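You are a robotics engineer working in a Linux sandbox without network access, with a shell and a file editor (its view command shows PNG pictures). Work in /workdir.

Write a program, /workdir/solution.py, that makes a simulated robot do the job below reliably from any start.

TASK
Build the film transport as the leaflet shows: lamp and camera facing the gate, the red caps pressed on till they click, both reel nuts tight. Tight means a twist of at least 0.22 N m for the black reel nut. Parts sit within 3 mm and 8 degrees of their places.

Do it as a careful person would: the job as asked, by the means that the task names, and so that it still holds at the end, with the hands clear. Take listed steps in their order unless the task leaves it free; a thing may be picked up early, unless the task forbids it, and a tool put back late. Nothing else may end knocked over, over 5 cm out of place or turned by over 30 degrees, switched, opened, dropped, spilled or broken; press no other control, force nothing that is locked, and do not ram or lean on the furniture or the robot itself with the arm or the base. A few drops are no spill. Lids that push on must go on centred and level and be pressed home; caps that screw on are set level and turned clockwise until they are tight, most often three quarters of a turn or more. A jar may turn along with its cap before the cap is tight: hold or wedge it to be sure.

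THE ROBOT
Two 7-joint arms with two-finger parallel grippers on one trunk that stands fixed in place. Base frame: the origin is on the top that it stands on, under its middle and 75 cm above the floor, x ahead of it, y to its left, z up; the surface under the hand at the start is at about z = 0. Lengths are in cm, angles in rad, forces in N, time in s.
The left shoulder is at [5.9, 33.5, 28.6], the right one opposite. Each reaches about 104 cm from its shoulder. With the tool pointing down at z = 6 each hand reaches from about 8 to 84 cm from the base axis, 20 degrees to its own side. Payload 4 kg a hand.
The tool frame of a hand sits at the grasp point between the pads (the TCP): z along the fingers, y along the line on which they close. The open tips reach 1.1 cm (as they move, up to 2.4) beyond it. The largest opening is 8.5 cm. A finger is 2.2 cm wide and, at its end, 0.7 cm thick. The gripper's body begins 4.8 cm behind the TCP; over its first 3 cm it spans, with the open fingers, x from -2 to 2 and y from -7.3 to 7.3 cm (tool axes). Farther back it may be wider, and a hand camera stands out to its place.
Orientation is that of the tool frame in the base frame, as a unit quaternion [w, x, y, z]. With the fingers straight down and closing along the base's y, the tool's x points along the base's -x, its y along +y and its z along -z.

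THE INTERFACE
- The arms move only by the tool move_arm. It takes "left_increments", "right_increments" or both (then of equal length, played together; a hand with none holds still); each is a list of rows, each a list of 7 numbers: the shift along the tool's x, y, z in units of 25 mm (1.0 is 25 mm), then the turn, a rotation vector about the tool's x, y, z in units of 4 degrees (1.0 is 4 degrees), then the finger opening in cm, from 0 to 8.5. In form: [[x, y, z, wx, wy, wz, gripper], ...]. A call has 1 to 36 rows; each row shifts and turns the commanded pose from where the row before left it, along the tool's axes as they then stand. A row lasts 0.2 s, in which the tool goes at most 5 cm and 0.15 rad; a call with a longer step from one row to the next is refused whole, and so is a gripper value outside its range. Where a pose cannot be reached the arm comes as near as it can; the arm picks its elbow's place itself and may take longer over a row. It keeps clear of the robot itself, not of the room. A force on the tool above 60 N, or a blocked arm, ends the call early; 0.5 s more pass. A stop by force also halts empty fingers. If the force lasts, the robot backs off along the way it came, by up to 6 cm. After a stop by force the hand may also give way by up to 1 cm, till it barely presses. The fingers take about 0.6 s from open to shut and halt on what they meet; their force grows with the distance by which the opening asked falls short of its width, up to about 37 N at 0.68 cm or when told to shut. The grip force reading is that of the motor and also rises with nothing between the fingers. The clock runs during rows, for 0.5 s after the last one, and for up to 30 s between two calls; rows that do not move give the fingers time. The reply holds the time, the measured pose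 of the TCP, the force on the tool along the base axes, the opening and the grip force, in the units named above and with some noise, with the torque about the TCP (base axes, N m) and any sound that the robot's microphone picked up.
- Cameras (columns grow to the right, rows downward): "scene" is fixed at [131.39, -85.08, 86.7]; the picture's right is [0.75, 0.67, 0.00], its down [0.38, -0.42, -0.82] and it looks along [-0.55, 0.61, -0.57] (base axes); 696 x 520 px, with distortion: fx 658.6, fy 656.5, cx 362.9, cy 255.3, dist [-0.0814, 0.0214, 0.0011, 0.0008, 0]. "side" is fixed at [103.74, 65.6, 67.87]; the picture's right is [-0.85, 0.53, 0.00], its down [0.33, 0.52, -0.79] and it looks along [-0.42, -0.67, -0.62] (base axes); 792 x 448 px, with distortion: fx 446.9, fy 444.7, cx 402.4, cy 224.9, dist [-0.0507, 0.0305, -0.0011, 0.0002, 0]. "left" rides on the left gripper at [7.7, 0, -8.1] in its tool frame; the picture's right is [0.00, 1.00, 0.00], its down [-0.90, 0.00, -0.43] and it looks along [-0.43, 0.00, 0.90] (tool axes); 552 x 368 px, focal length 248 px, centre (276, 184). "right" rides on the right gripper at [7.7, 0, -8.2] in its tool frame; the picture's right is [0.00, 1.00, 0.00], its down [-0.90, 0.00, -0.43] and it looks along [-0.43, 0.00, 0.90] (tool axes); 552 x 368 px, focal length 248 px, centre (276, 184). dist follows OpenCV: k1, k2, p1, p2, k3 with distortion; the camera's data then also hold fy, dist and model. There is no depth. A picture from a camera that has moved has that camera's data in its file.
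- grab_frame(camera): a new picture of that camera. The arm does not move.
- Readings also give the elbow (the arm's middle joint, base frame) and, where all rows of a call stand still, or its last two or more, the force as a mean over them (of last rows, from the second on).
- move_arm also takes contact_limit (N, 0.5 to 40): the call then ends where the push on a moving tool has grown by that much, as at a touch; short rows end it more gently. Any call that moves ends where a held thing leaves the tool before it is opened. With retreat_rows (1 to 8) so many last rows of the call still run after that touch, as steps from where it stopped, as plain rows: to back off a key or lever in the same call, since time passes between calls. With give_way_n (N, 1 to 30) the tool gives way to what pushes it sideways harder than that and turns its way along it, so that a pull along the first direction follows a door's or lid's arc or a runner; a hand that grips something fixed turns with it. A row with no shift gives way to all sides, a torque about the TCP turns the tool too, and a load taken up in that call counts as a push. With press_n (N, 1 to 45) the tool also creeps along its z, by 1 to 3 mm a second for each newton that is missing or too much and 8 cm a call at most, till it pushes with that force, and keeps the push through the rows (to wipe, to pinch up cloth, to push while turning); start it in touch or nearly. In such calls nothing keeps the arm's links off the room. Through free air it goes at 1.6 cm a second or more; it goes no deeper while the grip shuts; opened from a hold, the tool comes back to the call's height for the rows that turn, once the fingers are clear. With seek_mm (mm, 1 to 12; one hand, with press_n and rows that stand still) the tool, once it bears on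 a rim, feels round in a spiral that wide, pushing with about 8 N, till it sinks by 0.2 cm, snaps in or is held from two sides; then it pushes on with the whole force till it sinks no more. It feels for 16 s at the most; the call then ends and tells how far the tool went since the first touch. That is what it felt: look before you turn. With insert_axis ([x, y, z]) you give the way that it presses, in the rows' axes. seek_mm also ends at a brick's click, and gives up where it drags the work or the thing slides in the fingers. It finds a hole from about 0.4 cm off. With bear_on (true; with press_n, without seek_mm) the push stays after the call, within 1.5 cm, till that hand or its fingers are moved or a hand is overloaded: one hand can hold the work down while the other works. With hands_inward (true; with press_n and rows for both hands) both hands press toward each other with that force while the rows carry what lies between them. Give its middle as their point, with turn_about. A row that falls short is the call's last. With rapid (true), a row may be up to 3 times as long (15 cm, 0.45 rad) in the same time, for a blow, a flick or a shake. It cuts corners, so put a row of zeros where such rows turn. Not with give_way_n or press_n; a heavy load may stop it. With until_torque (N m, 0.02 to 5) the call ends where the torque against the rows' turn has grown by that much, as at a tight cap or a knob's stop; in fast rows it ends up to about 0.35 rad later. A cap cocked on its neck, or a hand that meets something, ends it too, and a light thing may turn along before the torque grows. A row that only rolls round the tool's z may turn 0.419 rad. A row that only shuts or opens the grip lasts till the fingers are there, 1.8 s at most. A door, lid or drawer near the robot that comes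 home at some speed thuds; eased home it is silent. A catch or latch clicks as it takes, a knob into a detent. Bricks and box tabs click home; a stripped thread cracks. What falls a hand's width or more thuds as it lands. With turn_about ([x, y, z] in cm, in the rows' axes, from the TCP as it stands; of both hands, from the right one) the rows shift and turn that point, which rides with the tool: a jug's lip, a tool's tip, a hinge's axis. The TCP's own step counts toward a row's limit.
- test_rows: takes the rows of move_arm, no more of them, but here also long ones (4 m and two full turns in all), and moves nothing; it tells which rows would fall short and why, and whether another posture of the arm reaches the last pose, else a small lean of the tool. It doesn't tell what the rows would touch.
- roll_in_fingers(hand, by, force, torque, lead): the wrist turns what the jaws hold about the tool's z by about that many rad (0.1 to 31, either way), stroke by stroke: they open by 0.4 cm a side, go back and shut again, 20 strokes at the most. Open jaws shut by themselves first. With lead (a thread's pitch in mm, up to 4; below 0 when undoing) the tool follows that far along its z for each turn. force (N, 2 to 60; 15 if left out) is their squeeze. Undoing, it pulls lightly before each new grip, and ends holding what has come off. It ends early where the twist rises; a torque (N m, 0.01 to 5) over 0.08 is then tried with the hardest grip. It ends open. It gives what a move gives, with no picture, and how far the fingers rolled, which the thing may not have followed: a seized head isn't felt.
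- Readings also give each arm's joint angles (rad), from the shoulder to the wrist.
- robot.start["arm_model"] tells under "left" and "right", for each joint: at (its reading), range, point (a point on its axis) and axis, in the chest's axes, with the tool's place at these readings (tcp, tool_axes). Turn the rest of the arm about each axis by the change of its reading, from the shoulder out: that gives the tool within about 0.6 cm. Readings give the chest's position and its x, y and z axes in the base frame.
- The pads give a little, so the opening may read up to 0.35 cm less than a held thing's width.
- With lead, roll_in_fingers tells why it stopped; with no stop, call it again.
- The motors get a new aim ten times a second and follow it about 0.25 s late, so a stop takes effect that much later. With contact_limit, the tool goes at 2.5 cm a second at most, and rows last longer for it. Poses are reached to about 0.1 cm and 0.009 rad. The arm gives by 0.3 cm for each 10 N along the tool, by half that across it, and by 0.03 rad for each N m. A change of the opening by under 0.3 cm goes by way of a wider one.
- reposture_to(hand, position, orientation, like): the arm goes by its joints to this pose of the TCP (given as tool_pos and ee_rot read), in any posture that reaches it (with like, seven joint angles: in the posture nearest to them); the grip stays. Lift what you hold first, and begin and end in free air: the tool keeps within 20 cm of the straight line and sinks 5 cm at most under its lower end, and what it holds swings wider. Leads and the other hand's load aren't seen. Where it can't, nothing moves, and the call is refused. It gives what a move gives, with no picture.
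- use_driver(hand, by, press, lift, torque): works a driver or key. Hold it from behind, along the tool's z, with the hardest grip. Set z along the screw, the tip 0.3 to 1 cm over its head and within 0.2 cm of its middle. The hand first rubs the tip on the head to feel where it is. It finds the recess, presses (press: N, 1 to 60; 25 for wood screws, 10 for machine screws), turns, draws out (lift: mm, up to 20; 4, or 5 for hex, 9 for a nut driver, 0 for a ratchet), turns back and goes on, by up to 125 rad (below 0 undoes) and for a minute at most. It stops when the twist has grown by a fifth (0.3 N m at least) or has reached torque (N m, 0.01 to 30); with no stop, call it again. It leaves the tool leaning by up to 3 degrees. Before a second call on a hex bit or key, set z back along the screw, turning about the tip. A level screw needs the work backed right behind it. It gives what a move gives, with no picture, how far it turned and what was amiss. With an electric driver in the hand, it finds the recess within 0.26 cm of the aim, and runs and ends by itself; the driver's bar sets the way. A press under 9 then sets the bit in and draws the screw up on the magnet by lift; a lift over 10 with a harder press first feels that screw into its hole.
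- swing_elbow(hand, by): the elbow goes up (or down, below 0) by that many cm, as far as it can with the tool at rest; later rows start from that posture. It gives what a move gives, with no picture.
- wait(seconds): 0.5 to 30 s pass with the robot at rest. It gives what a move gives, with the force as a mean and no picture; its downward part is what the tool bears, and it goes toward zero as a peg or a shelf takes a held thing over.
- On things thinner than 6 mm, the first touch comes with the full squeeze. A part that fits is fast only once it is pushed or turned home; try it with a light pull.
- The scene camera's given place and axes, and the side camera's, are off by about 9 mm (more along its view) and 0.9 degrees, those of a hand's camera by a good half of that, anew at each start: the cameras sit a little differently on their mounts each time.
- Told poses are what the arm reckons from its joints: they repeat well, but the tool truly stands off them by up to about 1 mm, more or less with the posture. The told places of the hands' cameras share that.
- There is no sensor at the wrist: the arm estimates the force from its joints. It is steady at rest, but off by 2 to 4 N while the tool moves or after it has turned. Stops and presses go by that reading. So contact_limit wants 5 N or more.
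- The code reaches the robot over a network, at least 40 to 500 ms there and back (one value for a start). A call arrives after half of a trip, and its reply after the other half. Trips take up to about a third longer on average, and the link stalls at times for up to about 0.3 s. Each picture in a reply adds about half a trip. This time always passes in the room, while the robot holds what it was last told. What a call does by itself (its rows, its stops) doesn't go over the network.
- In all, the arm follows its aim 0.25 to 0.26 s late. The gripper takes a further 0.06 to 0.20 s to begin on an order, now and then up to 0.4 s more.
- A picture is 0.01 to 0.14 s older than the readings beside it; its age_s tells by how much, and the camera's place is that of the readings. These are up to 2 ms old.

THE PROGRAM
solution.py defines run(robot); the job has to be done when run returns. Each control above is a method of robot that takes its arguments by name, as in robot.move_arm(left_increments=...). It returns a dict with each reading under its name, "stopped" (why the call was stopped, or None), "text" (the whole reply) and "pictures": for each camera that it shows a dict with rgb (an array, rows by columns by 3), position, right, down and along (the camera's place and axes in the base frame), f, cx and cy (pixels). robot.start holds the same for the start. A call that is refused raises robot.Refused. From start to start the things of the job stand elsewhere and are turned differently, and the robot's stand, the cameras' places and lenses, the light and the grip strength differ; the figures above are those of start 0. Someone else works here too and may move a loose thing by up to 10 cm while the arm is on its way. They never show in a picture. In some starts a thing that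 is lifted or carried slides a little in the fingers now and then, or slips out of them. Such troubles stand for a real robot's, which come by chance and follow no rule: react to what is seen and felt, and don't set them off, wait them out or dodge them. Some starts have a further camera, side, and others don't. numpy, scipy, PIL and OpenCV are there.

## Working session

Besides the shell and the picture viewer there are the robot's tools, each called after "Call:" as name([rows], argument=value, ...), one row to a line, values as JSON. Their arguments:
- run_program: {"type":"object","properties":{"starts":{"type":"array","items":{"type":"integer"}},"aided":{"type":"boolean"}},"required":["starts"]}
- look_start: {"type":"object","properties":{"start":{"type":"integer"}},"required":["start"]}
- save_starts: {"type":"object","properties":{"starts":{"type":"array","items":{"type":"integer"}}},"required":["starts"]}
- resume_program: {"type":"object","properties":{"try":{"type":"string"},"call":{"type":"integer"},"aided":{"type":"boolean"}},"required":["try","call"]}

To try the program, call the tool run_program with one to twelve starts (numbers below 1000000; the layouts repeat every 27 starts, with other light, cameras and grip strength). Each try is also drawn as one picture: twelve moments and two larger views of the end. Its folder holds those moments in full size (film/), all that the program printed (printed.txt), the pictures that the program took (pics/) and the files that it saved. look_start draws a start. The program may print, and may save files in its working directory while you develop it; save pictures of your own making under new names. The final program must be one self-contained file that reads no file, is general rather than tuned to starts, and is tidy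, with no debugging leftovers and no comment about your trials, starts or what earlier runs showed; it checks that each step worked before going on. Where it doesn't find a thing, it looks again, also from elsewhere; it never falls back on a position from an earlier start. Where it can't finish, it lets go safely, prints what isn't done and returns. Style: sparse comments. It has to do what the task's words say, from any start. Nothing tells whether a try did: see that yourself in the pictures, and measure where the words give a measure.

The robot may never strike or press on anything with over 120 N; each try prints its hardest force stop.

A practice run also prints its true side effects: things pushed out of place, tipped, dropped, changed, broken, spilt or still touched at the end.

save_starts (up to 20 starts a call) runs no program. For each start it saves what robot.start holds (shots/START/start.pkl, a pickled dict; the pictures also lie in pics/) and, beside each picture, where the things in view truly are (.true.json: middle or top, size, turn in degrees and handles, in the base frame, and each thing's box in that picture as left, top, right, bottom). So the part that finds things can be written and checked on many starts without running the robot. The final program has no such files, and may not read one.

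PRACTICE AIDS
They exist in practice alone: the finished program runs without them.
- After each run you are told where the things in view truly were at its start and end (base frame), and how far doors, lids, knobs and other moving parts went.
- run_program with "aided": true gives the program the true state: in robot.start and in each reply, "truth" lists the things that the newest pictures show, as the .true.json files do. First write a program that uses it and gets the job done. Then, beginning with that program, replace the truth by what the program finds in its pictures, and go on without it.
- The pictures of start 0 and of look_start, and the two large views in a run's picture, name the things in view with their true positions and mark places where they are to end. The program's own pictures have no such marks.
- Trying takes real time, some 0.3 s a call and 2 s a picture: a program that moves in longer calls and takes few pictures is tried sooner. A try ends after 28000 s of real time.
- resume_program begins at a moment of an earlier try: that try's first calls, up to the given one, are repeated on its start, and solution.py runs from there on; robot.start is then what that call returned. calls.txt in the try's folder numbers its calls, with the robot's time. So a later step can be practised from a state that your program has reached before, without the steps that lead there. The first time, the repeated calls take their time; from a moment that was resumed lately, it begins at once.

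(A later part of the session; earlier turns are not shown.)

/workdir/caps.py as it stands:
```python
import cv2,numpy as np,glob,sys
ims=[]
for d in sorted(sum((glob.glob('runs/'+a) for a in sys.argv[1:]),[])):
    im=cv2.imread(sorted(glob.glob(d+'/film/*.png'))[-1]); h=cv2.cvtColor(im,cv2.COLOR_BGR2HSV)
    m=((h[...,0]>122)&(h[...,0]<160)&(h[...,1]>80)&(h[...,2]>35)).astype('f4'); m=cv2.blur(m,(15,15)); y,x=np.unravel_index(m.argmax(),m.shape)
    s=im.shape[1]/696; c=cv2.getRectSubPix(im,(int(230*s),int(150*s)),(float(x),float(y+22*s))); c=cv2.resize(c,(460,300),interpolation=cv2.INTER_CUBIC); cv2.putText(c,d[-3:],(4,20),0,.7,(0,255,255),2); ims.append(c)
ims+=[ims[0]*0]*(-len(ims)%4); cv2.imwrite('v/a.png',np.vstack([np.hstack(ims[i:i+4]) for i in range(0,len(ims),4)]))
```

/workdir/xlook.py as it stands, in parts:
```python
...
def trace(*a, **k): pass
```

View /workdir/v/a.png

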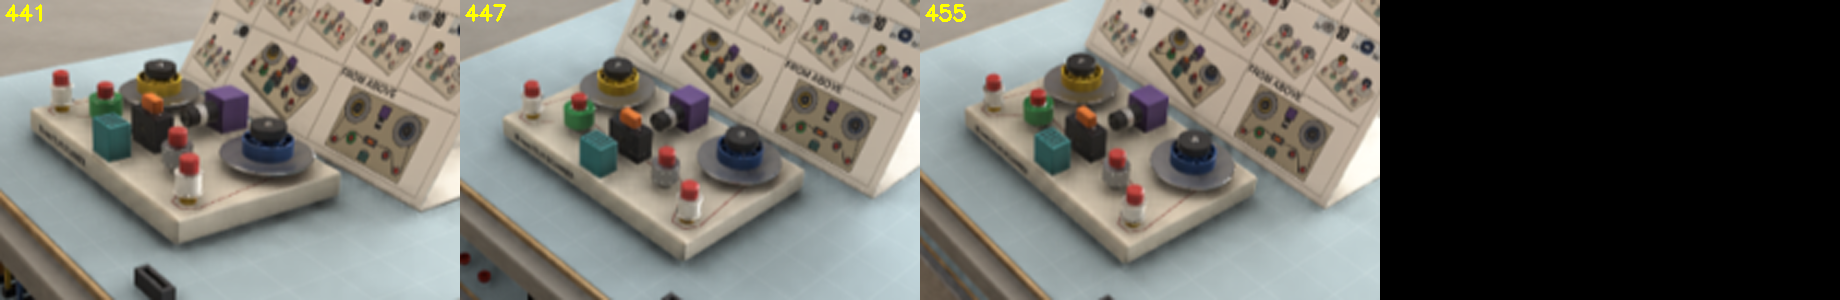

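Call:
run_program(starts=[460,462,464,466,474,475,479,480,483,484,485,487])

```text
start 460: the program ran to its end; ended at 1292 s after 537 calls; force stops 0; side effects: none; picture: runs/029_start460/film.png
truly, at the start (base frame, cm): reel platter middle [38.6, -32.7, 2.0], turned -107.0 degrees; yellow film core middle [65.7, 36.1, 0.8], turned 9.0 degrees; brass spacer middle [69.7, -25.7, 1.6], turned -112.0 degrees; white guide roller middle [64.2, -42.5, 1.0], turned 106.0 degrees; reel platter middle [40.5, 32.1, 1.8], turned 5.0 degrees; blue film core middle [51.4, -37.5, 1.7], turned 83.0 degrees; brass spacer middle [41.5, 16.8, 1.6], turned -30.0 degrees; white guide roller middle [71.7, 25.9, 1.5], turned -79.0 degrees; green cleaning roller middle [65.2, 10.1, 2.1], turned -76.0 degrees; film sprocket middle [71.5, -37.2, 1.6], turned 5.0 degrees; film gate middle [65.9, -1.1, 3.4], turned -142.0 degrees; pressure plate middle [69.4, 13.2, 1.5], turned -93.0 degrees; lamp house middle [68.6, -30.5, 3.4], turned 14.0 degrees; scanner camera middle [57.1, 34.2, 2.4], turned -28.0 degrees; black reel nut middle [51.0, -24.0, 1.8], turned 90.0 degrees; black reel nut middle [49.2, 34.7, 0.7], turned 136.0 degrees
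truly, at the end (base frame, cm): reel platter middle [47.7, -12.8, 5.9], turned -62.0 degrees; yellow film core middle [47.7, -12.8, 6.1], turned -36.0 degrees; brass spacer middle [58.6, -15.6, 4.6], turned -97.0 degrees; white guide roller middle [58.6, -15.6, 6.1], turned 106.0 degrees; reel platter middle [47.8, 6.8, 5.9], turned -44.0 degrees; blue film core middle [47.8, 6.7, 6.1], turned -150.0 degrees; brass spacer middle [58.6, 9.5, 4.6], turned -58.0 degrees; white guide roller middle [58.6, 9.6, 6.1], turned -64.0 degrees; green cleaning roller middle [56.2, -10.0, 6.1], turned -106.0 degrees; film sprocket middle [56.2, 4.0, 6.1], turned -15.0 degrees; film gate middle [54.8, -3.0, 5.4], turned -90.0 degrees; pressure plate middle [54.9, -3.1, 7.2], turned 90.0 degrees; lamp house middle [59.2, -3.0, 5.4], turned 90.0 degrees; scanner camera middle [47.3, -3.1, 5.5], turned 89.0 degrees; black reel nut middle [47.7, -12.8, 7.6], turned 85.0 degrees; black reel nut middle [47.7, 6.8, 7.6], turned 26.0 degrees

start 462: the program ran to its end; ended at 1563 s after 618 calls; force stops 0; side effects: none; picture: runs/029_start462/film.png
truly, at the start (base frame, cm): reel platter middle [35.1, -34.2, 2.0], turned -111.0 degrees; yellow film core middle [56.5, 31.7, 1.7], turned -105.0 degrees; brass spacer middle [41.5, 15.0, 1.6], turned -74.0 degrees; white guide roller middle [46.8, -39.5, 1.2], turned -1.0 degrees; reel platter middle [41.5, 23.8, 2.0], turned 90.0 degrees; blue film core middle [55.9, -42.8, 0.8], turned 124.0 degrees; brass spacer middle [69.1, 3.1, 1.6], turned 54.0 degrees; white guide roller middle [38.4, 32.8, 1.0], turned 81.0 degrees; green cleaning roller middle [46.4, 34.9, 1.0], turned 91.0 degrees; film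 sprocket middle [49.1, -33.1, 2.1], turned -80.0 degrees; film gate middle [55.6, -23.4, 3.4], turned 7.0 degrees; pressure plate middle [63.0, 15.7, 1.6], turned 102.0 degrees; lamp house middle [45.2, -25.5, 3.4], turned -89.0 degrees; scanner camera middle [70.4, 35.6, 2.4], turned 167.0 degrees; black reel nut middle [66.2, -39.9, 0.7], turned -160.0 degrees; black reel nut middle [59.4, 23.1, 1.8], turned -78.0 degrees
truly, at the end (base frame, cm): reel platter middle [47.6, -12.8, 5.9], turned -50.0 degrees; yellow film core middle [47.6, -12.8, 6.1], turned 114.0 degrees; brass spacer middle [58.6, 9.5, 4.6], turned -98.0 degrees; white guide roller middle [58.5, -15.6, 6.1], turned 0.0 degrees; reel platter middle [47.7, 6.8, 5.9], turned 60.0 degrees; blue film core middle [47.7, 6.7, 6.1], turned -177.0 degrees; brass spacer middle [58.5, -15.6, 4.6], turned 39.0 degrees; white guide roller middle [58.6, 9.5, 6.1], turned 141.0 degrees; green cleaning roller middle [56.1, -10.0, 6.1], turned 1.0 degrees; film sprocket middle [56.2, 4.0, 6.1], turned -47.0 degrees; film gate middle [54.7, -3.1, 5.4], turned -90.0 degrees; pressure plate middle [54.7, -3.1, 7.2], turned 90.0 degrees; lamp house middle [59.1, -3.0, 5.4], turned 90.0 degrees; scanner camera middle [47.4, -3.1, 5.5], turned 90.0 degrees; black reel nut middle [47.7, -12.8, 7.6], turned -76.0 degrees; black reel nut middle [47.7, 6.8, 7.6], turned -118.0 degrees

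start 464: the program ran to its end; ended at 1529 s after 597 calls; force stops 0; side effects: none; picture: runs/029_start464/film.png
truly, at the start (base frame, cm): reel platter middle [41.5, -34.8, 2.0], turned 90.0 degrees; yellow film core middle [52.0, 31.1, 0.8], turned 53.0 degrees; brass spacer middle [55.5, -28.8, 1.6], turned 81.0 degrees; white guide roller middle [32.5, -36.5, 2.1], turned -22.0 degrees; reel platter middle [35.3, 26.3, 2.0], turned -135.0 degrees; blue film core middle [64.4, -39.0, 1.9], turned 160.0 degrees; brass spacer middle [61.1, 24.9, 1.6], turned -94.0 degrees; white guide roller middle [43.1, 12.0, 2.1], turned 134.0 degrees; green cleaning roller middle [63.3, 29.9, 1.0], turned -147.0 degrees; film sprocket middle [70.3, -18.5, 2.1], turned -1.0 degrees; film gate middle [69.6, -29.3, 3.4], turned -147.0 degrees; pressure plate middle [70.8, 27.7, 2.1], turned 81.0 degrees; lamp house middle [43.4, -45.7, 1.6], turned 147.0 degrees; scanner camera middle [54.0, 21.9, 3.5], turned -22.0 degrees; black reel nut middle [56.4, -43.9, 0.7], turned 170.0 degrees; black reel nut middle [53.4, 10.7, 1.8], turned 8.0 degrees
truly, at the end (base frame, cm): reel platter middle [47.7, -17.8, 5.9], turned 102.0 degrees; yellow film core middle [47.7, -17.8, 6.1], turned -23.0 degrees; brass spacer middle [58.6, -20.6, 4.6], turned 102.0 degrees; white guide roller middle [58.6, -20.6, 6.1], turned 68.0 degrees; reel platter middle [47.7, 1.8, 5.9], turned 173.0 degrees; blue film core middle [47.7, 1.8, 6.1], turned -155.0 degrees; brass spacer middle [58.6, 4.5, 4.6], turned 160.0 degrees; white guide roller middle [58.7, 4.6, 6.1], turned 103.0 degrees; green cleaning roller middle [56.2, -15.0, 6.1], turned -147.0 degrees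; film sprocket middle [56.2, -1.0, 6.1], turned 15.0 degrees; film gate middle [54.9, -8.0, 5.4], turned -90.0 degrees; pressure plate middle [54.9, -7.9, 7.2], turned 90.0 degrees; lamp house middle [59.2, -8.0, 5.4], turned 90.0 degrees; scanner camera middle [47.3, -8.0, 5.5], turned 90.0 degrees; black reel nut middle [47.7, -17.8, 7.6], turned -20.0 degrees; black reel nut middle [47.7, 1.8, 7.6], turned 26.0 degrees

start 466: the program ran to its end; ended at 1266 s after 506 calls; force stops 0; side effects: none; picture: runs/029_start466/film.png
truly, at the start (base frame, cm): reel platter middle [49.2, -34.2, 2.0], turned -177.0 degrees; yellow film core middle [57.0, 24.3, 1.9], turned -4.0 degrees; brass spacer middle [72.9, 20.7, 1.6], turned -97.0 degrees; white guide roller middle [65.8, -24.1, 2.1], turned -178.0 degrees; reel platter middle [46.3, 33.4, 1.7], turned -160.0 degrees; blue film core middle [72.0, -38.3, 1.5], turned 143.0 degrees; brass spacer middle [70.7, -18.2, 1.6], turned 103.0 degrees; white guide roller middle [68.9, 35.4, 1.0], turned 81.0 degrees; green cleaning roller middle [75.3, 4.0, 2.1], turned 76.0 degrees; film sprocket middle [70.9, -13.2, 2.1], turned -178.0 degrees; film gate middle [74.0, -23.1, 3.4], turned -31.0 degrees; pressure plate middle [58.6, 31.4, 1.4], turned 21.0 degrees; lamp house middle [62.2, -40.3, 1.6], turned 166.0 degrees; scanner camera middle [73.8, 26.9, 3.5], turned 127.0 degrees; black reel nut middle [58.0, -22.4, 1.8], turned 56.0 degrees; black reel nut middle [58.6, 17.7, 1.8], turned -5.0 degrees
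truly, at the end (base frame, cm): reel platter middle [52.7, -12.8, 5.9], turned -147.0 degrees; yellow film core middle [52.6, -12.9, 6.1], turned -31.0 degrees; brass spacer middle [63.6, 9.6, 4.6], turned -159.0 degrees; white guide roller middle [63.6, -15.6, 6.1], turned -148.0 degrees; reel platter middle [52.7, 6.8, 5.9], turned 147.0 degrees; blue film core middle [52.7, 6.8, 6.1], turned -138.0 degrees; brass spacer middle [63.6, -15.6, 4.6], turned 81.0 degrees; white guide roller middle [63.6, 9.6, 6.1], turned 80.0 degrees; green cleaning roller middle [61.2, -10.0, 6.1], turned 62.0 degrees; film sprocket middle [61.2, 4.0, 6.1], turned -164.0 degrees; film gate middle [59.8, -3.0, 5.4], turned -91.0 degrees; pressure plate middle [59.8, -3.0, 7.2], turned 89.0 degrees; lamp house middle [64.1, -3.0, 5.4], turned 90.0 degrees; scanner camera middle [52.3, -3.1, 5.5], turned 90.0 degrees; black reel nut middle [52.7, -12.8, 7.6], turned -9.0 degrees; black reel nut middle [52.7, 6.8, 7.6], turned -35.0 degrees

start 474: the program ran to its end; ended at 1255 s after 516 calls; force stops 0; side effects: none; picture: runs/029_start474/film.png
truly, at the start (base frame, cm): reel platter middle [46.5, -19.8, 2.0], turned 90.0 degrees; yellow film core middle [73.6, 18.0, 1.9], turned 52.0 degrees; brass spacer middle [49.4, 26.3, 1.6], turned 143.0 degrees; white guide roller middle [69.2, -20.9, 2.1], turned 173.0 degrees; reel platter middle [46.5, 33.8, 2.0], turned 90.0 degrees; blue film core middle [57.1, -18.6, 1.9], turned 158.0 degrees; brass spacer middle [76.6, 0.6, 0.5], turned -50.0 degrees; white guide roller middle [41.8, 42.5, 1.0], turned -94.0 degrees; green cleaning roller middle [64.4, 31.3, 2.1], turned 110.0 degrees; film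 sprocket middle [72.6, -11.7, 2.1], turned -56.0 degrees; film gate middle [63.7, -28.9, 2.9], turned -111.0 degrees; pressure plate middle [64.1, 42.4, 2.1], turned 158.0 degrees; lamp house middle [71.1, -29.3, 1.6], turned 178.0 degrees; scanner camera middle [71.8, 41.5, 3.5], turned -12.0 degrees; black reel nut middle [48.9, -30.6, 0.7], turned 141.0 degrees; black reel nut middle [56.2, 44.7, 0.7], turned 137.0 degrees
truly, at the end (base frame, cm): reel platter middle [52.7, -2.8, 5.9], turned 120.0 degrees; yellow film core middle [52.7, -2.8, 6.1], turned 37.0 degrees; brass spacer middle [63.6, 19.6, 4.6], turned 143.0 degrees; white guide roller middle [63.6, -5.6, 6.1], turned -157.0 degrees; reel platter middle [52.7, 16.8, 5.9], turned 75.0 degrees; blue film core middle [52.8, 16.7, 6.1], turned -173.0 degrees; brass spacer middle [63.6, -5.6, 4.6], turned -51.0 degrees; white guide roller middle [63.6, 19.6, 6.1], turned 162.0 degrees; green cleaning roller middle [61.2, 0.0, 6.1], turned 80.0 degrees; film sprocket middle [61.2, 14.0, 6.1], turned -26.0 degrees; film gate middle [59.8, 7.0, 5.4], turned -90.0 degrees; pressure plate middle [59.9, 7.0, 7.2], turned 90.0 degrees; lamp house middle [64.1, 7.0, 5.4], turned 91.0 degrees; scanner camera middle [52.4, 7.0, 5.5], turned 91.0 degrees; black reel nut middle [52.7, -2.8, 7.6], turned 90.0 degrees; black reel nut middle [52.7, 16.8, 7.6], turned 55.0 degrees

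start 475: the program ran to its end; ended at 1694 s after 728 calls; force stops 0; side effects: none; picture: runs/029_start475/film.png
truly, at the start (base frame, cm): reel platter middle [48.2, -29.3, 1.7], turned 175.0 degrees; yellow film core middle [63.2, 44.3, 0.8], turned 138.0 degrees; brass spacer middle [76.5, 25.9, 0.5], turned -91.0 degrees; white guide roller middle [76.8, -7.4, 1.5], turned -159.0 degrees; reel platter middle [43.9, 35.1, 2.0], turned 167.0 degrees; blue film core middle [62.8, -26.6, 1.9], turned 62.0 degrees; brass spacer middle [69.1, 17.4, 1.6], turned -64.0 degrees; white guide roller middle [74.6, 44.4, 1.0], turned -52.0 degrees; green cleaning roller middle [59.1, 36.0, 2.1], turned 41.0 degrees; film sprocket middle [40.0, -22.8, 2.1], turned 80.0 degrees; film gate middle [71.5, -29.8, 2.3], turned -163.0 degrees; pressure plate middle [49.3, 25.0, 1.6], turned -4.0 degrees; lamp house middle [71.0, -24.7, 3.4], turned 170.0 degrees; scanner camera middle [74.4, 34.3, 3.5], turned 23.0 degrees; black reel nut middle [48.7, -19.7, 1.8], turned 23.0 degrees; black reel nut middle [58.3, 26.4, 1.8], turned 144.0 degrees
truly, at the end (base frame, cm): reel platter middle [52.7, -2.8, 5.9], turned 129.0 degrees; yellow film core middle [52.7, -2.7, 6.1], turned 18.0 degrees; brass spacer middle [63.6, 19.6, 4.6], turned -91.0 degrees; white guide roller middle [63.6, -5.6, 6.1], turned -82.0 degrees; reel platter middle [52.7, 16.8, 5.9], turned 30.0 degrees; blue film core middle [52.6, 16.8, 6.1], turned 107.0 degrees; brass spacer middle [63.6, -5.6, 4.6], turned -79.0 degrees; white guide roller middle [63.7, 19.6, 6.1], turned -112.0 degrees; green cleaning roller middle [61.2, 0.0, 6.1], turned 14.0 degrees; film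 sprocket middle [61.2, 14.0, 6.1], turned 80.0 degrees; film gate middle [59.8, 7.0, 5.4], turned -90.0 degrees; pressure plate middle [59.9, 7.0, 7.2], turned 90.0 degrees; lamp house middle [64.1, 7.0, 5.4], turned 90.0 degrees; scanner camera middle [52.4, 7.0, 5.5], turned 89.0 degrees; black reel nut middle [52.7, -2.8, 7.6], turned 18.0 degrees; black reel nut middle [52.7, 16.8, 7.6], turned -175.0 degrees

start 479: the program ran to its end; ended at 1237 s after 511 calls; force stops 0; side effects: none; picture: runs/029_start479/film.png
truly, at the start (base frame, cm): reel platter middle [46.5, -34.8, 2.0], turned -126.0 degrees; yellow film core middle [56.2, 31.9, 1.6], turned -123.0 degrees; brass spacer middle [74.3, 9.5, 1.6], turned -173.0 degrees; white guide roller middle [57.0, -39.7, 1.0], turned -108.0 degrees; reel platter middle [44.6, 32.0, 1.8], turned -32.0 degrees; blue film core middle [75.3, -41.0, 0.8], turned -113.0 degrees; brass spacer middle [77.2, 25.7, 0.5], turned 34.0 degrees; white guide roller middle [68.7, 16.7, 2.1], turned -68.0 degrees; green cleaning roller middle [67.7, 35.4, 1.0], turned -168.0 degrees; film sprocket middle [75.4, -17.9, 2.1], turned -64.0 degrees; film gate middle [66.8, -21.4, 3.4], turned 8.0 degrees; pressure plate middle [70.2, 23.5, 1.6], turned -9.0 degrees; lamp house middle [53.6, -22.9, 3.4], turned 171.0 degrees; scanner camera middle [61.7, 18.1, 3.5], turned -171.0 degrees; black reel nut middle [62.5, -39.6, 0.7], turned -109.0 degrees; black reel nut middle [43.5, 21.2, 1.8], turned 179.0 degrees
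truly, at the end (base frame, cm): reel platter middle [52.7, -12.8, 5.9], turned -96.0 degrees; yellow film core middle [52.6, -12.7, 6.1], turned 114.0 degrees; brass spacer middle [63.6, -15.6, 4.6], turned 160.0 degrees; white guide roller middle [63.6, -15.6, 6.1], turned -154.0 degrees; reel platter middle [52.7, 6.8, 5.9], turned -83.0 degrees; blue film core middle [52.8, 6.8, 6.1], turned -53.0 degrees; brass spacer middle [63.6, 9.6, 4.6], turned 22.0 degrees; white guide roller middle [63.6, 9.6, 6.1], turned -69.0 degrees; green cleaning roller middle [61.2, -10.0, 6.1], turned 148.0 degrees; film sprocket middle [61.2, 4.0, 6.1], turned -50.0 degrees; film gate middle [59.8, -3.0, 5.4], turned -90.0 degrees; pressure plate middle [59.8, -3.0, 7.2], turned 90.0 degrees; lamp house middle [64.1, -3.0, 5.4], turned 90.0 degrees; scanner camera middle [52.3, -2.9, 5.5], turned 90.0 degrees; black reel nut middle [52.7, -12.8, 7.6], turned -31.0 degrees; black reel nut middle [52.7, 6.8, 7.6], turned 82.0 degrees

start 480: the program ran to its end; ended at 1389 s after 549 calls; force stops 0; side effects: none; picture: runs/029_start480/film.png
truly, at the start (base frame, cm): reel platter middle [34.8, -33.0, 2.0], turned 113.0 degrees; yellow film core middle [45.5, 28.7, 1.9], turned -74.0 degrees; brass spacer middle [58.6, 6.7, 1.6], turned -169.0 degrees; white guide roller middle [61.4, -5.5, 2.1], turned 153.0 degrees; reel platter middle [32.7, 28.2, 2.0], turned 101.0 degrees; blue film core middle [55.1, -39.5, 0.8], turned -160.0 degrees; brass spacer middle [64.2, 22.3, 1.6], turned 132.0 degrees; white guide roller middle [59.0, 21.8, 2.1], turned -3.0 degrees; green cleaning roller middle [60.2, 29.7, 2.1], turned 11.0 degrees; film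 sprocket middle [63.5, -29.1, 2.1], turned 130.0 degrees; film gate middle [44.3, -21.8, 3.4], turned 19.0 degrees; pressure plate middle [67.0, -10.9, 0.9], turned -36.0 degrees; lamp house middle [61.2, -41.1, 1.6], turned -5.0 degrees; scanner camera middle [58.0, 38.4, 2.4], turned 166.0 degrees; black reel nut middle [62.8, -16.7, 1.8], turned 108.0 degrees; black reel nut middle [59.0, 10.1, 1.8], turned 154.0 degrees
truly, at the end (base frame, cm): reel platter middle [42.7, -12.8, 5.9], turned 143.0 degrees; yellow film core middle [42.7, -12.7, 6.1], turned -119.0 degrees; brass spacer middle [53.6, -15.6, 4.6], turned -155.0 degrees; white guide roller middle [53.6, -15.6, 6.1], turned 138.0 degrees; reel platter middle [42.7, 6.8, 5.9], turned 86.0 degrees; blue film core middle [42.7, 6.9, 6.1], turned -26.0 degrees; brass spacer middle [53.6, 9.6, 4.6], turned 102.0 degrees; white guide roller middle [53.6, 9.6, 6.1], turned -18.0 degrees; green cleaning roller middle [51.2, -10.0, 6.1], turned -34.0 degrees; film sprocket middle [51.2, 4.0, 6.1], turned 176.0 degrees; film gate middle [49.7, -3.0, 5.4], turned 90.0 degrees; pressure plate middle [49.8, -3.1, 7.2], turned 90.0 degrees; lamp house middle [54.1, -3.0, 5.4], turned 90.0 degrees; scanner camera middle [42.4, -3.0, 5.5], turned 90.0 degrees; black reel nut middle [42.7, -12.8, 7.6], turned 95.0 degrees; black reel nut middle [42.7, 6.8, 7.6], turned 57.0 degrees

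start 483: the program ran to its end; ended at 1658 s after 630 calls; force stops 0; side effects: none; picture: runs/029_start483/film.png
truly, at the start (base frame, cm): reel platter middle [35.9, -36.5, 2.0], turned -157.0 degrees; yellow film core middle [49.8, 23.3, 1.9], turned -134.0 degrees; brass spacer middle [71.3, -26.6, 0.5], turned 66.0 degrees; white guide roller middle [71.0, -39.5, 1.0], turned 93.0 degrees; reel platter middle [35.2, 27.3, 2.0], turned -69.0 degrees; blue film core middle [51.0, -24.4, 1.9], turned -174.0 degrees; brass spacer middle [68.8, 0.9, 1.6], turned 66.0 degrees; white guide roller middle [51.0, 32.8, 1.0], turned 155.0 degrees; green cleaning roller middle [65.4, 11.6, 2.1], turned -21.0 degrees; film sprocket middle [62.2, -25.5, 2.1], turned 87.0 degrees; film gate middle [59.1, -42.1, 2.3], turned 18.0 degrees; pressure plate middle [51.9, 14.8, 1.6], turned -3.0 degrees; lamp house middle [46.0, -41.5, 1.7], turned 172.0 degrees; scanner camera middle [70.0, 31.4, 2.4], turned -25.0 degrees; black reel nut middle [67.0, -22.0, 1.8], turned -169.0 degrees; black reel nut middle [60.8, 26.1, 1.8], turned 89.0 degrees
truly, at the end (base frame, cm): reel platter middle [47.7, -12.8, 5.9], turned -129.0 degrees; yellow film core middle [47.8, -12.8, 6.1], turned -164.0 degrees; brass spacer middle [58.6, -15.6, 4.6], turned 67.0 degrees; white guide roller middle [58.6, -15.6, 6.1], turned 123.0 degrees; reel platter middle [47.7, 6.8, 5.9], turned -37.0 degrees; blue film core middle [47.7, 6.7, 6.1], turned -145.0 degrees; brass spacer middle [58.6, 9.6, 4.6], turned 82.0 degrees; white guide roller middle [58.6, 9.5, 6.1], turned -128.0 degrees; green cleaning roller middle [56.2, -10.0, 6.1], turned -96.0 degrees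; film sprocket middle [56.2, 4.0, 6.1], turned 71.0 degrees; film gate middle [54.8, -3.1, 5.4], turned 90.0 degrees; pressure plate middle [54.8, -3.0, 7.2], turned 90.0 degrees; lamp house middle [59.1, -3.0, 5.4], turned 90.0 degrees; scanner camera middle [47.3, -3.0, 5.5], turned 90.0 degrees; black reel nut middle [47.7, -12.8, 7.6], turned -175.0 degrees; black reel nut middle [47.7, 6.8, 7.6], turned 58.0 degrees

start 484: the program ran to its end; ended at 1424 s after 581 calls; force stops 0; side effects: none; picture: runs/029_start484/film.png
truly, at the start (base frame, cm): reel platter middle [57.1, -30.1, 2.0], turned -11.0 degrees; yellow film core middle [54.9, 19.2, 1.9], turned 142.0 degrees; brass spacer middle [74.9, -5.4, 1.6], turned -154.0 degrees; white guide roller middle [76.7, -30.3, 1.5], turned 143.0 degrees; reel platter middle [43.6, 22.1, 2.0], turned -147.0 degrees; blue film core middle [63.3, -46.8, 0.8], turned -165.0 degrees; brass spacer middle [76.8, -1.0, 0.7], turned 86.0 degrees; white guide roller middle [64.5, 28.9, 1.2], turned 3.0 degrees; green cleaning roller middle [58.7, 29.9, 1.0], turned -117.0 degrees; film sprocket middle [67.1, -31.9, 2.1], turned -180.0 degrees; film gate middle [60.8, -40.9, 3.4], turned -7.0 degrees; pressure plate middle [73.4, 29.1, 2.1], turned -47.0 degrees; lamp house middle [71.4, -37.5, 3.4], turned 90.0 degrees; scanner camera middle [70.9, 18.7, 3.5], turned 133.0 degrees; black reel nut middle [75.2, -45.9, 0.7], turned -168.0 degrees; black reel nut middle [57.0, 11.7, 1.8], turned 170.0 degrees
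truly, at the end (base frame, cm): reel platter middle [52.7, -17.8, 5.9], turned 8.0 degrees; yellow film core middle [52.6, -17.8, 6.1], turned 117.0 degrees; brass spacer middle [63.6, -20.6, 4.6], turned -167.0 degrees; white guide roller middle [63.6, -20.6, 6.1], turned -134.0 degrees; reel platter middle [52.7, 1.8, 5.9], turned 168.0 degrees; blue film core middle [52.7, 1.8, 6.1], turned -135.0 degrees; brass spacer middle [63.6, 4.6, 4.6], turned -52.0 degrees; white guide roller middle [63.6, 4.6, 6.1], turned 44.0 degrees; green cleaning roller middle [61.2, -15.0, 6.1], turned -119.0 degrees; film sprocket middle [61.2, -1.0, 6.1], turned -149.0 degrees; film gate middle [59.8, -8.0, 5.4], turned 90.0 degrees; pressure plate middle [59.9, -8.0, 7.2], turned -89.0 degrees; lamp house middle [64.1, -8.0, 5.4], turned 90.0 degrees; scanner camera middle [52.3, -8.1, 5.5], turned 90.0 degrees; black reel nut middle [52.7, -17.8, 7.6], turned -145.0 degrees; black reel nut middle [52.7, 1.8, 7.6], turned -166.0 degrees

start 485: the program ran to its end; ended at 1348 s after 540 calls; force stops 0; side effects: none; picture: runs/029_start485/film.png
truly, at the start (base frame, cm): reel platter middle [41.7, -23.8, 2.0], turned 89.0 degrees; yellow film core middle [64.3, 43.7, 0.8], turned 130.0 degrees; brass spacer middle [62.2, 24.7, 1.6], turned 105.0 degrees; white guide roller middle [65.7, -25.9, 2.1], turned 120.0 degrees; reel platter middle [42.0, 39.4, 2.0], turned 22.0 degrees; blue film core middle [51.3, -25.5, 1.9], turned 38.0 degrees; brass spacer middle [65.7, 24.4, 1.6], turned -146.0 degrees; white guide roller middle [76.8, 29.0, 1.5], turned -67.0 degrees; green cleaning roller middle [73.3, 36.6, 2.1], turned 59.0 degrees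; film sprocket middle [50.6, -15.0, 2.1], turned -150.0 degrees; film gate middle [59.1, -30.5, 1.1], turned 5.0 degrees; pressure plate middle [72.3, 13.1, 1.6], turned -89.0 degrees; lamp house middle [64.0, -18.0, 3.4], turned 109.0 degrees; scanner camera middle [54.7, 45.2, 2.4], turned 69.0 degrees; black reel nut middle [74.6, -22.0, 1.8], turned 51.0 degrees; black reel nut middle [61.3, 29.3, 1.8], turned 109.0 degrees
truly, at the end (base frame, cm): reel platter middle [52.6, -2.8, 5.9], turned 73.0 degrees; yellow film core middle [52.6, -2.8, 6.1], turned 9.0 degrees; brass spacer middle [63.6, 19.6, 4.6], turned 144.0 degrees; white guide roller middle [63.6, -5.6, 6.1], turned 134.0 degrees; reel platter middle [52.7, 16.8, 5.9], turned -8.0 degrees; blue film core middle [52.7, 16.8, 6.1], turned 65.0 degrees; brass spacer middle [63.5, -5.6, 4.6], turned -99.0 degrees; white guide roller middle [63.6, 19.6, 6.1], turned -136.0 degrees; green cleaning roller middle [61.1, 0.0, 6.1], turned 29.0 degrees; film sprocket middle [61.2, 14.0, 6.1], turned -134.0 degrees; film gate middle [59.8, 7.0, 5.4], turned -90.0 degrees; pressure plate middle [59.7, 7.1, 7.2], turned 90.0 degrees; lamp house middle [64.1, 6.9, 5.4], turned 90.0 degrees; scanner camera middle [52.3, 7.0, 5.5], turned 90.0 degrees; black reel nut middle [52.7, -2.8, 7.6], turned 41.0 degrees; black reel nut middle [52.7, 16.8, 7.6], turned 89.0 degrees

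start 487: the program ran to its end; ended at 1466 s after 521 calls; force stops 0; side effects: none; picture: runs/029_start487/film.png
truly, at the start (base frame, cm): reel platter middle [38.6, -32.7, 2.0], turned -107.0 degrees; yellow film core middle [65.7, 36.1, 0.8], turned 9.0 degrees; brass spacer middle [69.7, -25.7, 1.6], turned -112.0 degrees; white guide roller middle [64.2, -42.5, 1.0], turned 106.0 degrees; reel platter middle [40.5, 32.1, 1.8], turned 5.0 degrees; blue film core middle [51.4, -37.5, 1.7], turned 83.0 degrees; brass spacer middle [41.5, 16.8, 1.6], turned -30.0 degrees; white guide roller middle [71.7, 25.9, 1.5], turned -79.0 degrees; green cleaning roller middle [65.2, 10.1, 2.1], turned -76.0 degrees; film sprocket middle [71.5, -37.2, 1.6], turned 5.0 degrees; film gate middle [65.9, -1.1, 3.4], turned -142.0 degrees; pressure plate middle [69.4, 13.2, 1.5], turned -93.0 degrees; lamp house middle [68.6, -30.5, 3.4], turned 14.0 degrees; scanner camera middle [57.1, 34.2, 2.4], turned -28.0 degrees; black reel nut middle [51.0, -24.0, 1.8], turned 90.0 degrees; black reel nut middle [49.2, 34.7, 0.7], turned 136.0 degrees
truly, at the end (base frame, cm): reel platter middle [47.7, -12.8, 5.9], turned -61.0 degrees; yellow film core middle [47.6, -12.7, 6.1], turned -32.0 degrees; brass spacer middle [58.6, -15.6, 4.6], turned -97.0 degrees; white guide roller middle [58.6, -15.6, 6.1], turned 106.0 degrees; reel platter middle [47.7, 6.8, 5.9], turned -47.0 degrees; blue film core middle [47.7, 6.8, 6.1], turned -152.0 degrees; brass spacer middle [58.6, 9.6, 4.6], turned -54.0 degrees; white guide roller middle [58.6, 9.6, 6.1], turned -132.0 degrees; green cleaning roller middle [56.2, -10.0, 6.1], turned -106.0 degrees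; film sprocket middle [56.2, 4.0, 6.1], turned -2.0 degrees; film gate middle [54.8, -3.0, 5.4], turned -90.0 degrees; pressure plate middle [54.8, -3.0, 7.2], turned 90.0 degrees; lamp house middle [59.1, -3.0, 5.4], turned 90.0 degrees; scanner camera middle [47.4, -3.0, 5.5], turned 90.0 degrees; black reel nut middle [47.7, -12.8, 7.6], turned 83.0 degrees; black reel nut middle [47.7, 6.8, 7.6], turned 24.0 degrees
```

```bash
cd /workdir && cmp solution.py solution_027.py && echo "solution.py = tested final build" && python3 lint.py; grep -c "trace(\|truth\|pickle\|open(" solution.py; for d in runs/029_*; do echo "$d roll $(grep -c roll_in $d/calls.txt) printed $(wc -c < $d/printed.txt)"; done; python3 caps.py '029_*'
```

```text
solution.py = tested final build
unused var line_strength _normals
unused globals set()
unused attrs set()
0
runs/029_start460 roll 6 printed 0
runs/029_start462 roll 6 printed 0
runs/029_start464 roll 6 printed 0
runs/029_start466 roll 6 printed 0
runs/029_start474 roll 6 printed 0
runs/029_start475 roll 6 printed 0
runs/029_start479 roll 6 printed 0
runs/029_start480 roll 6 printed 0
runs/029_start483 roll 6 printed 0
runs/029_start484 roll 6 printed 0
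runs/029_start485 roll 6 printed 0
runs/029_start487 roll 6 printed 0
```

View /workdir/v/a.png

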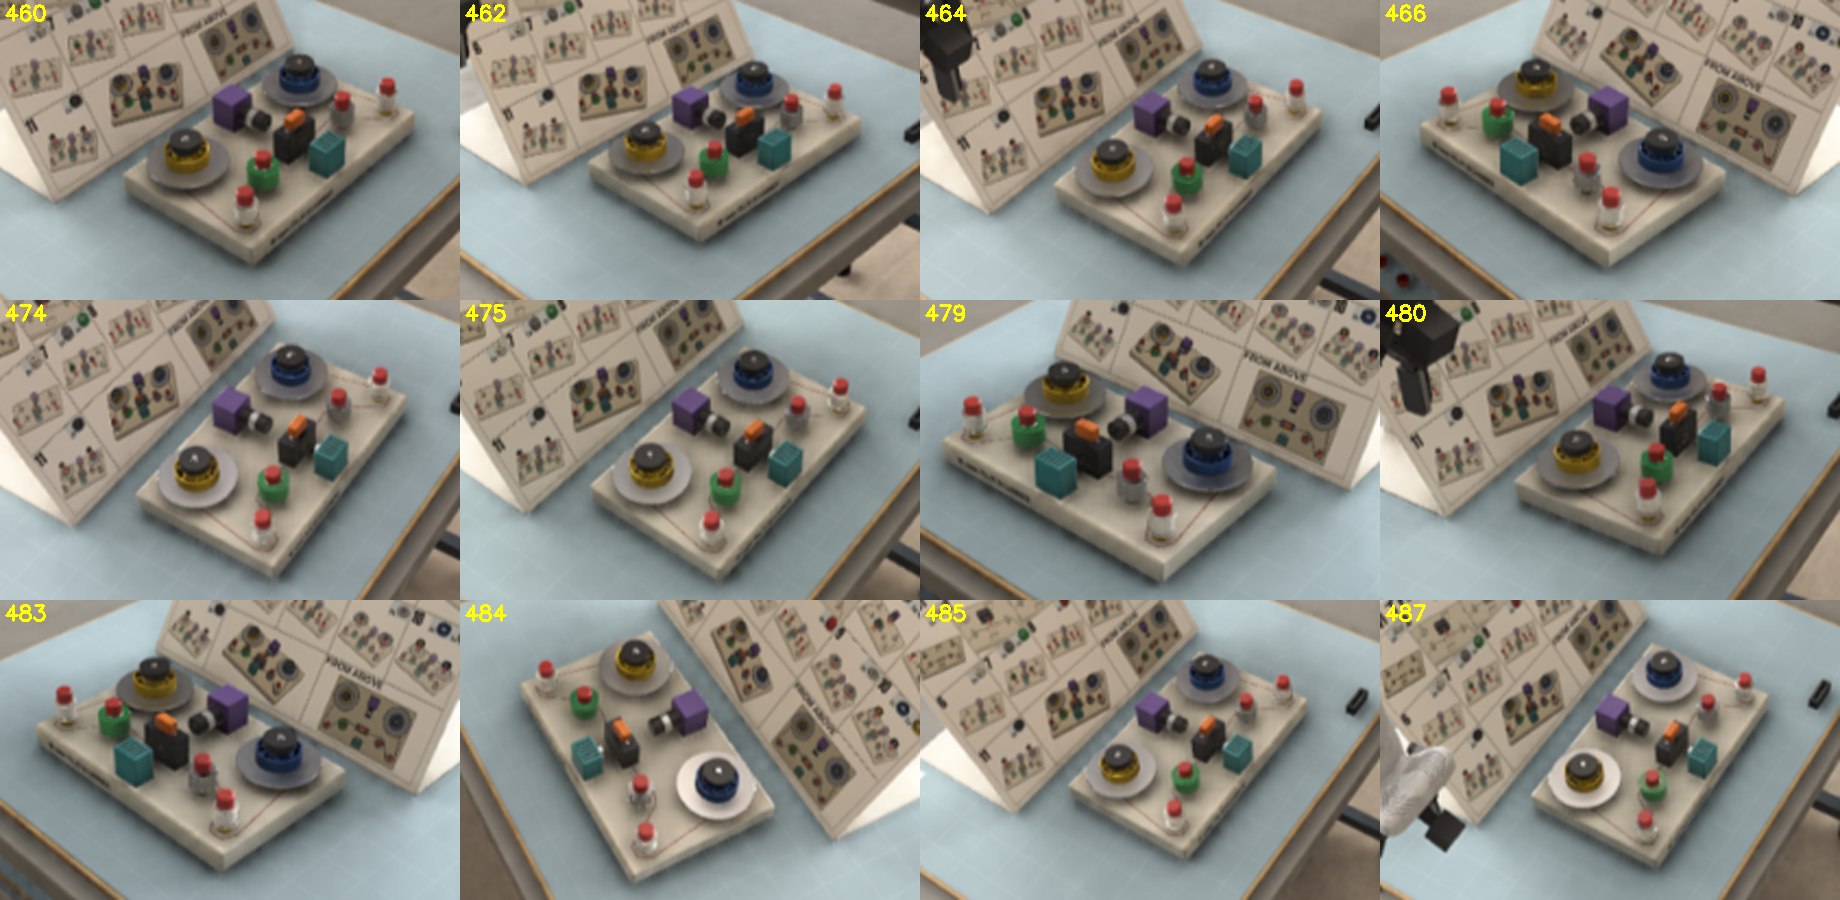

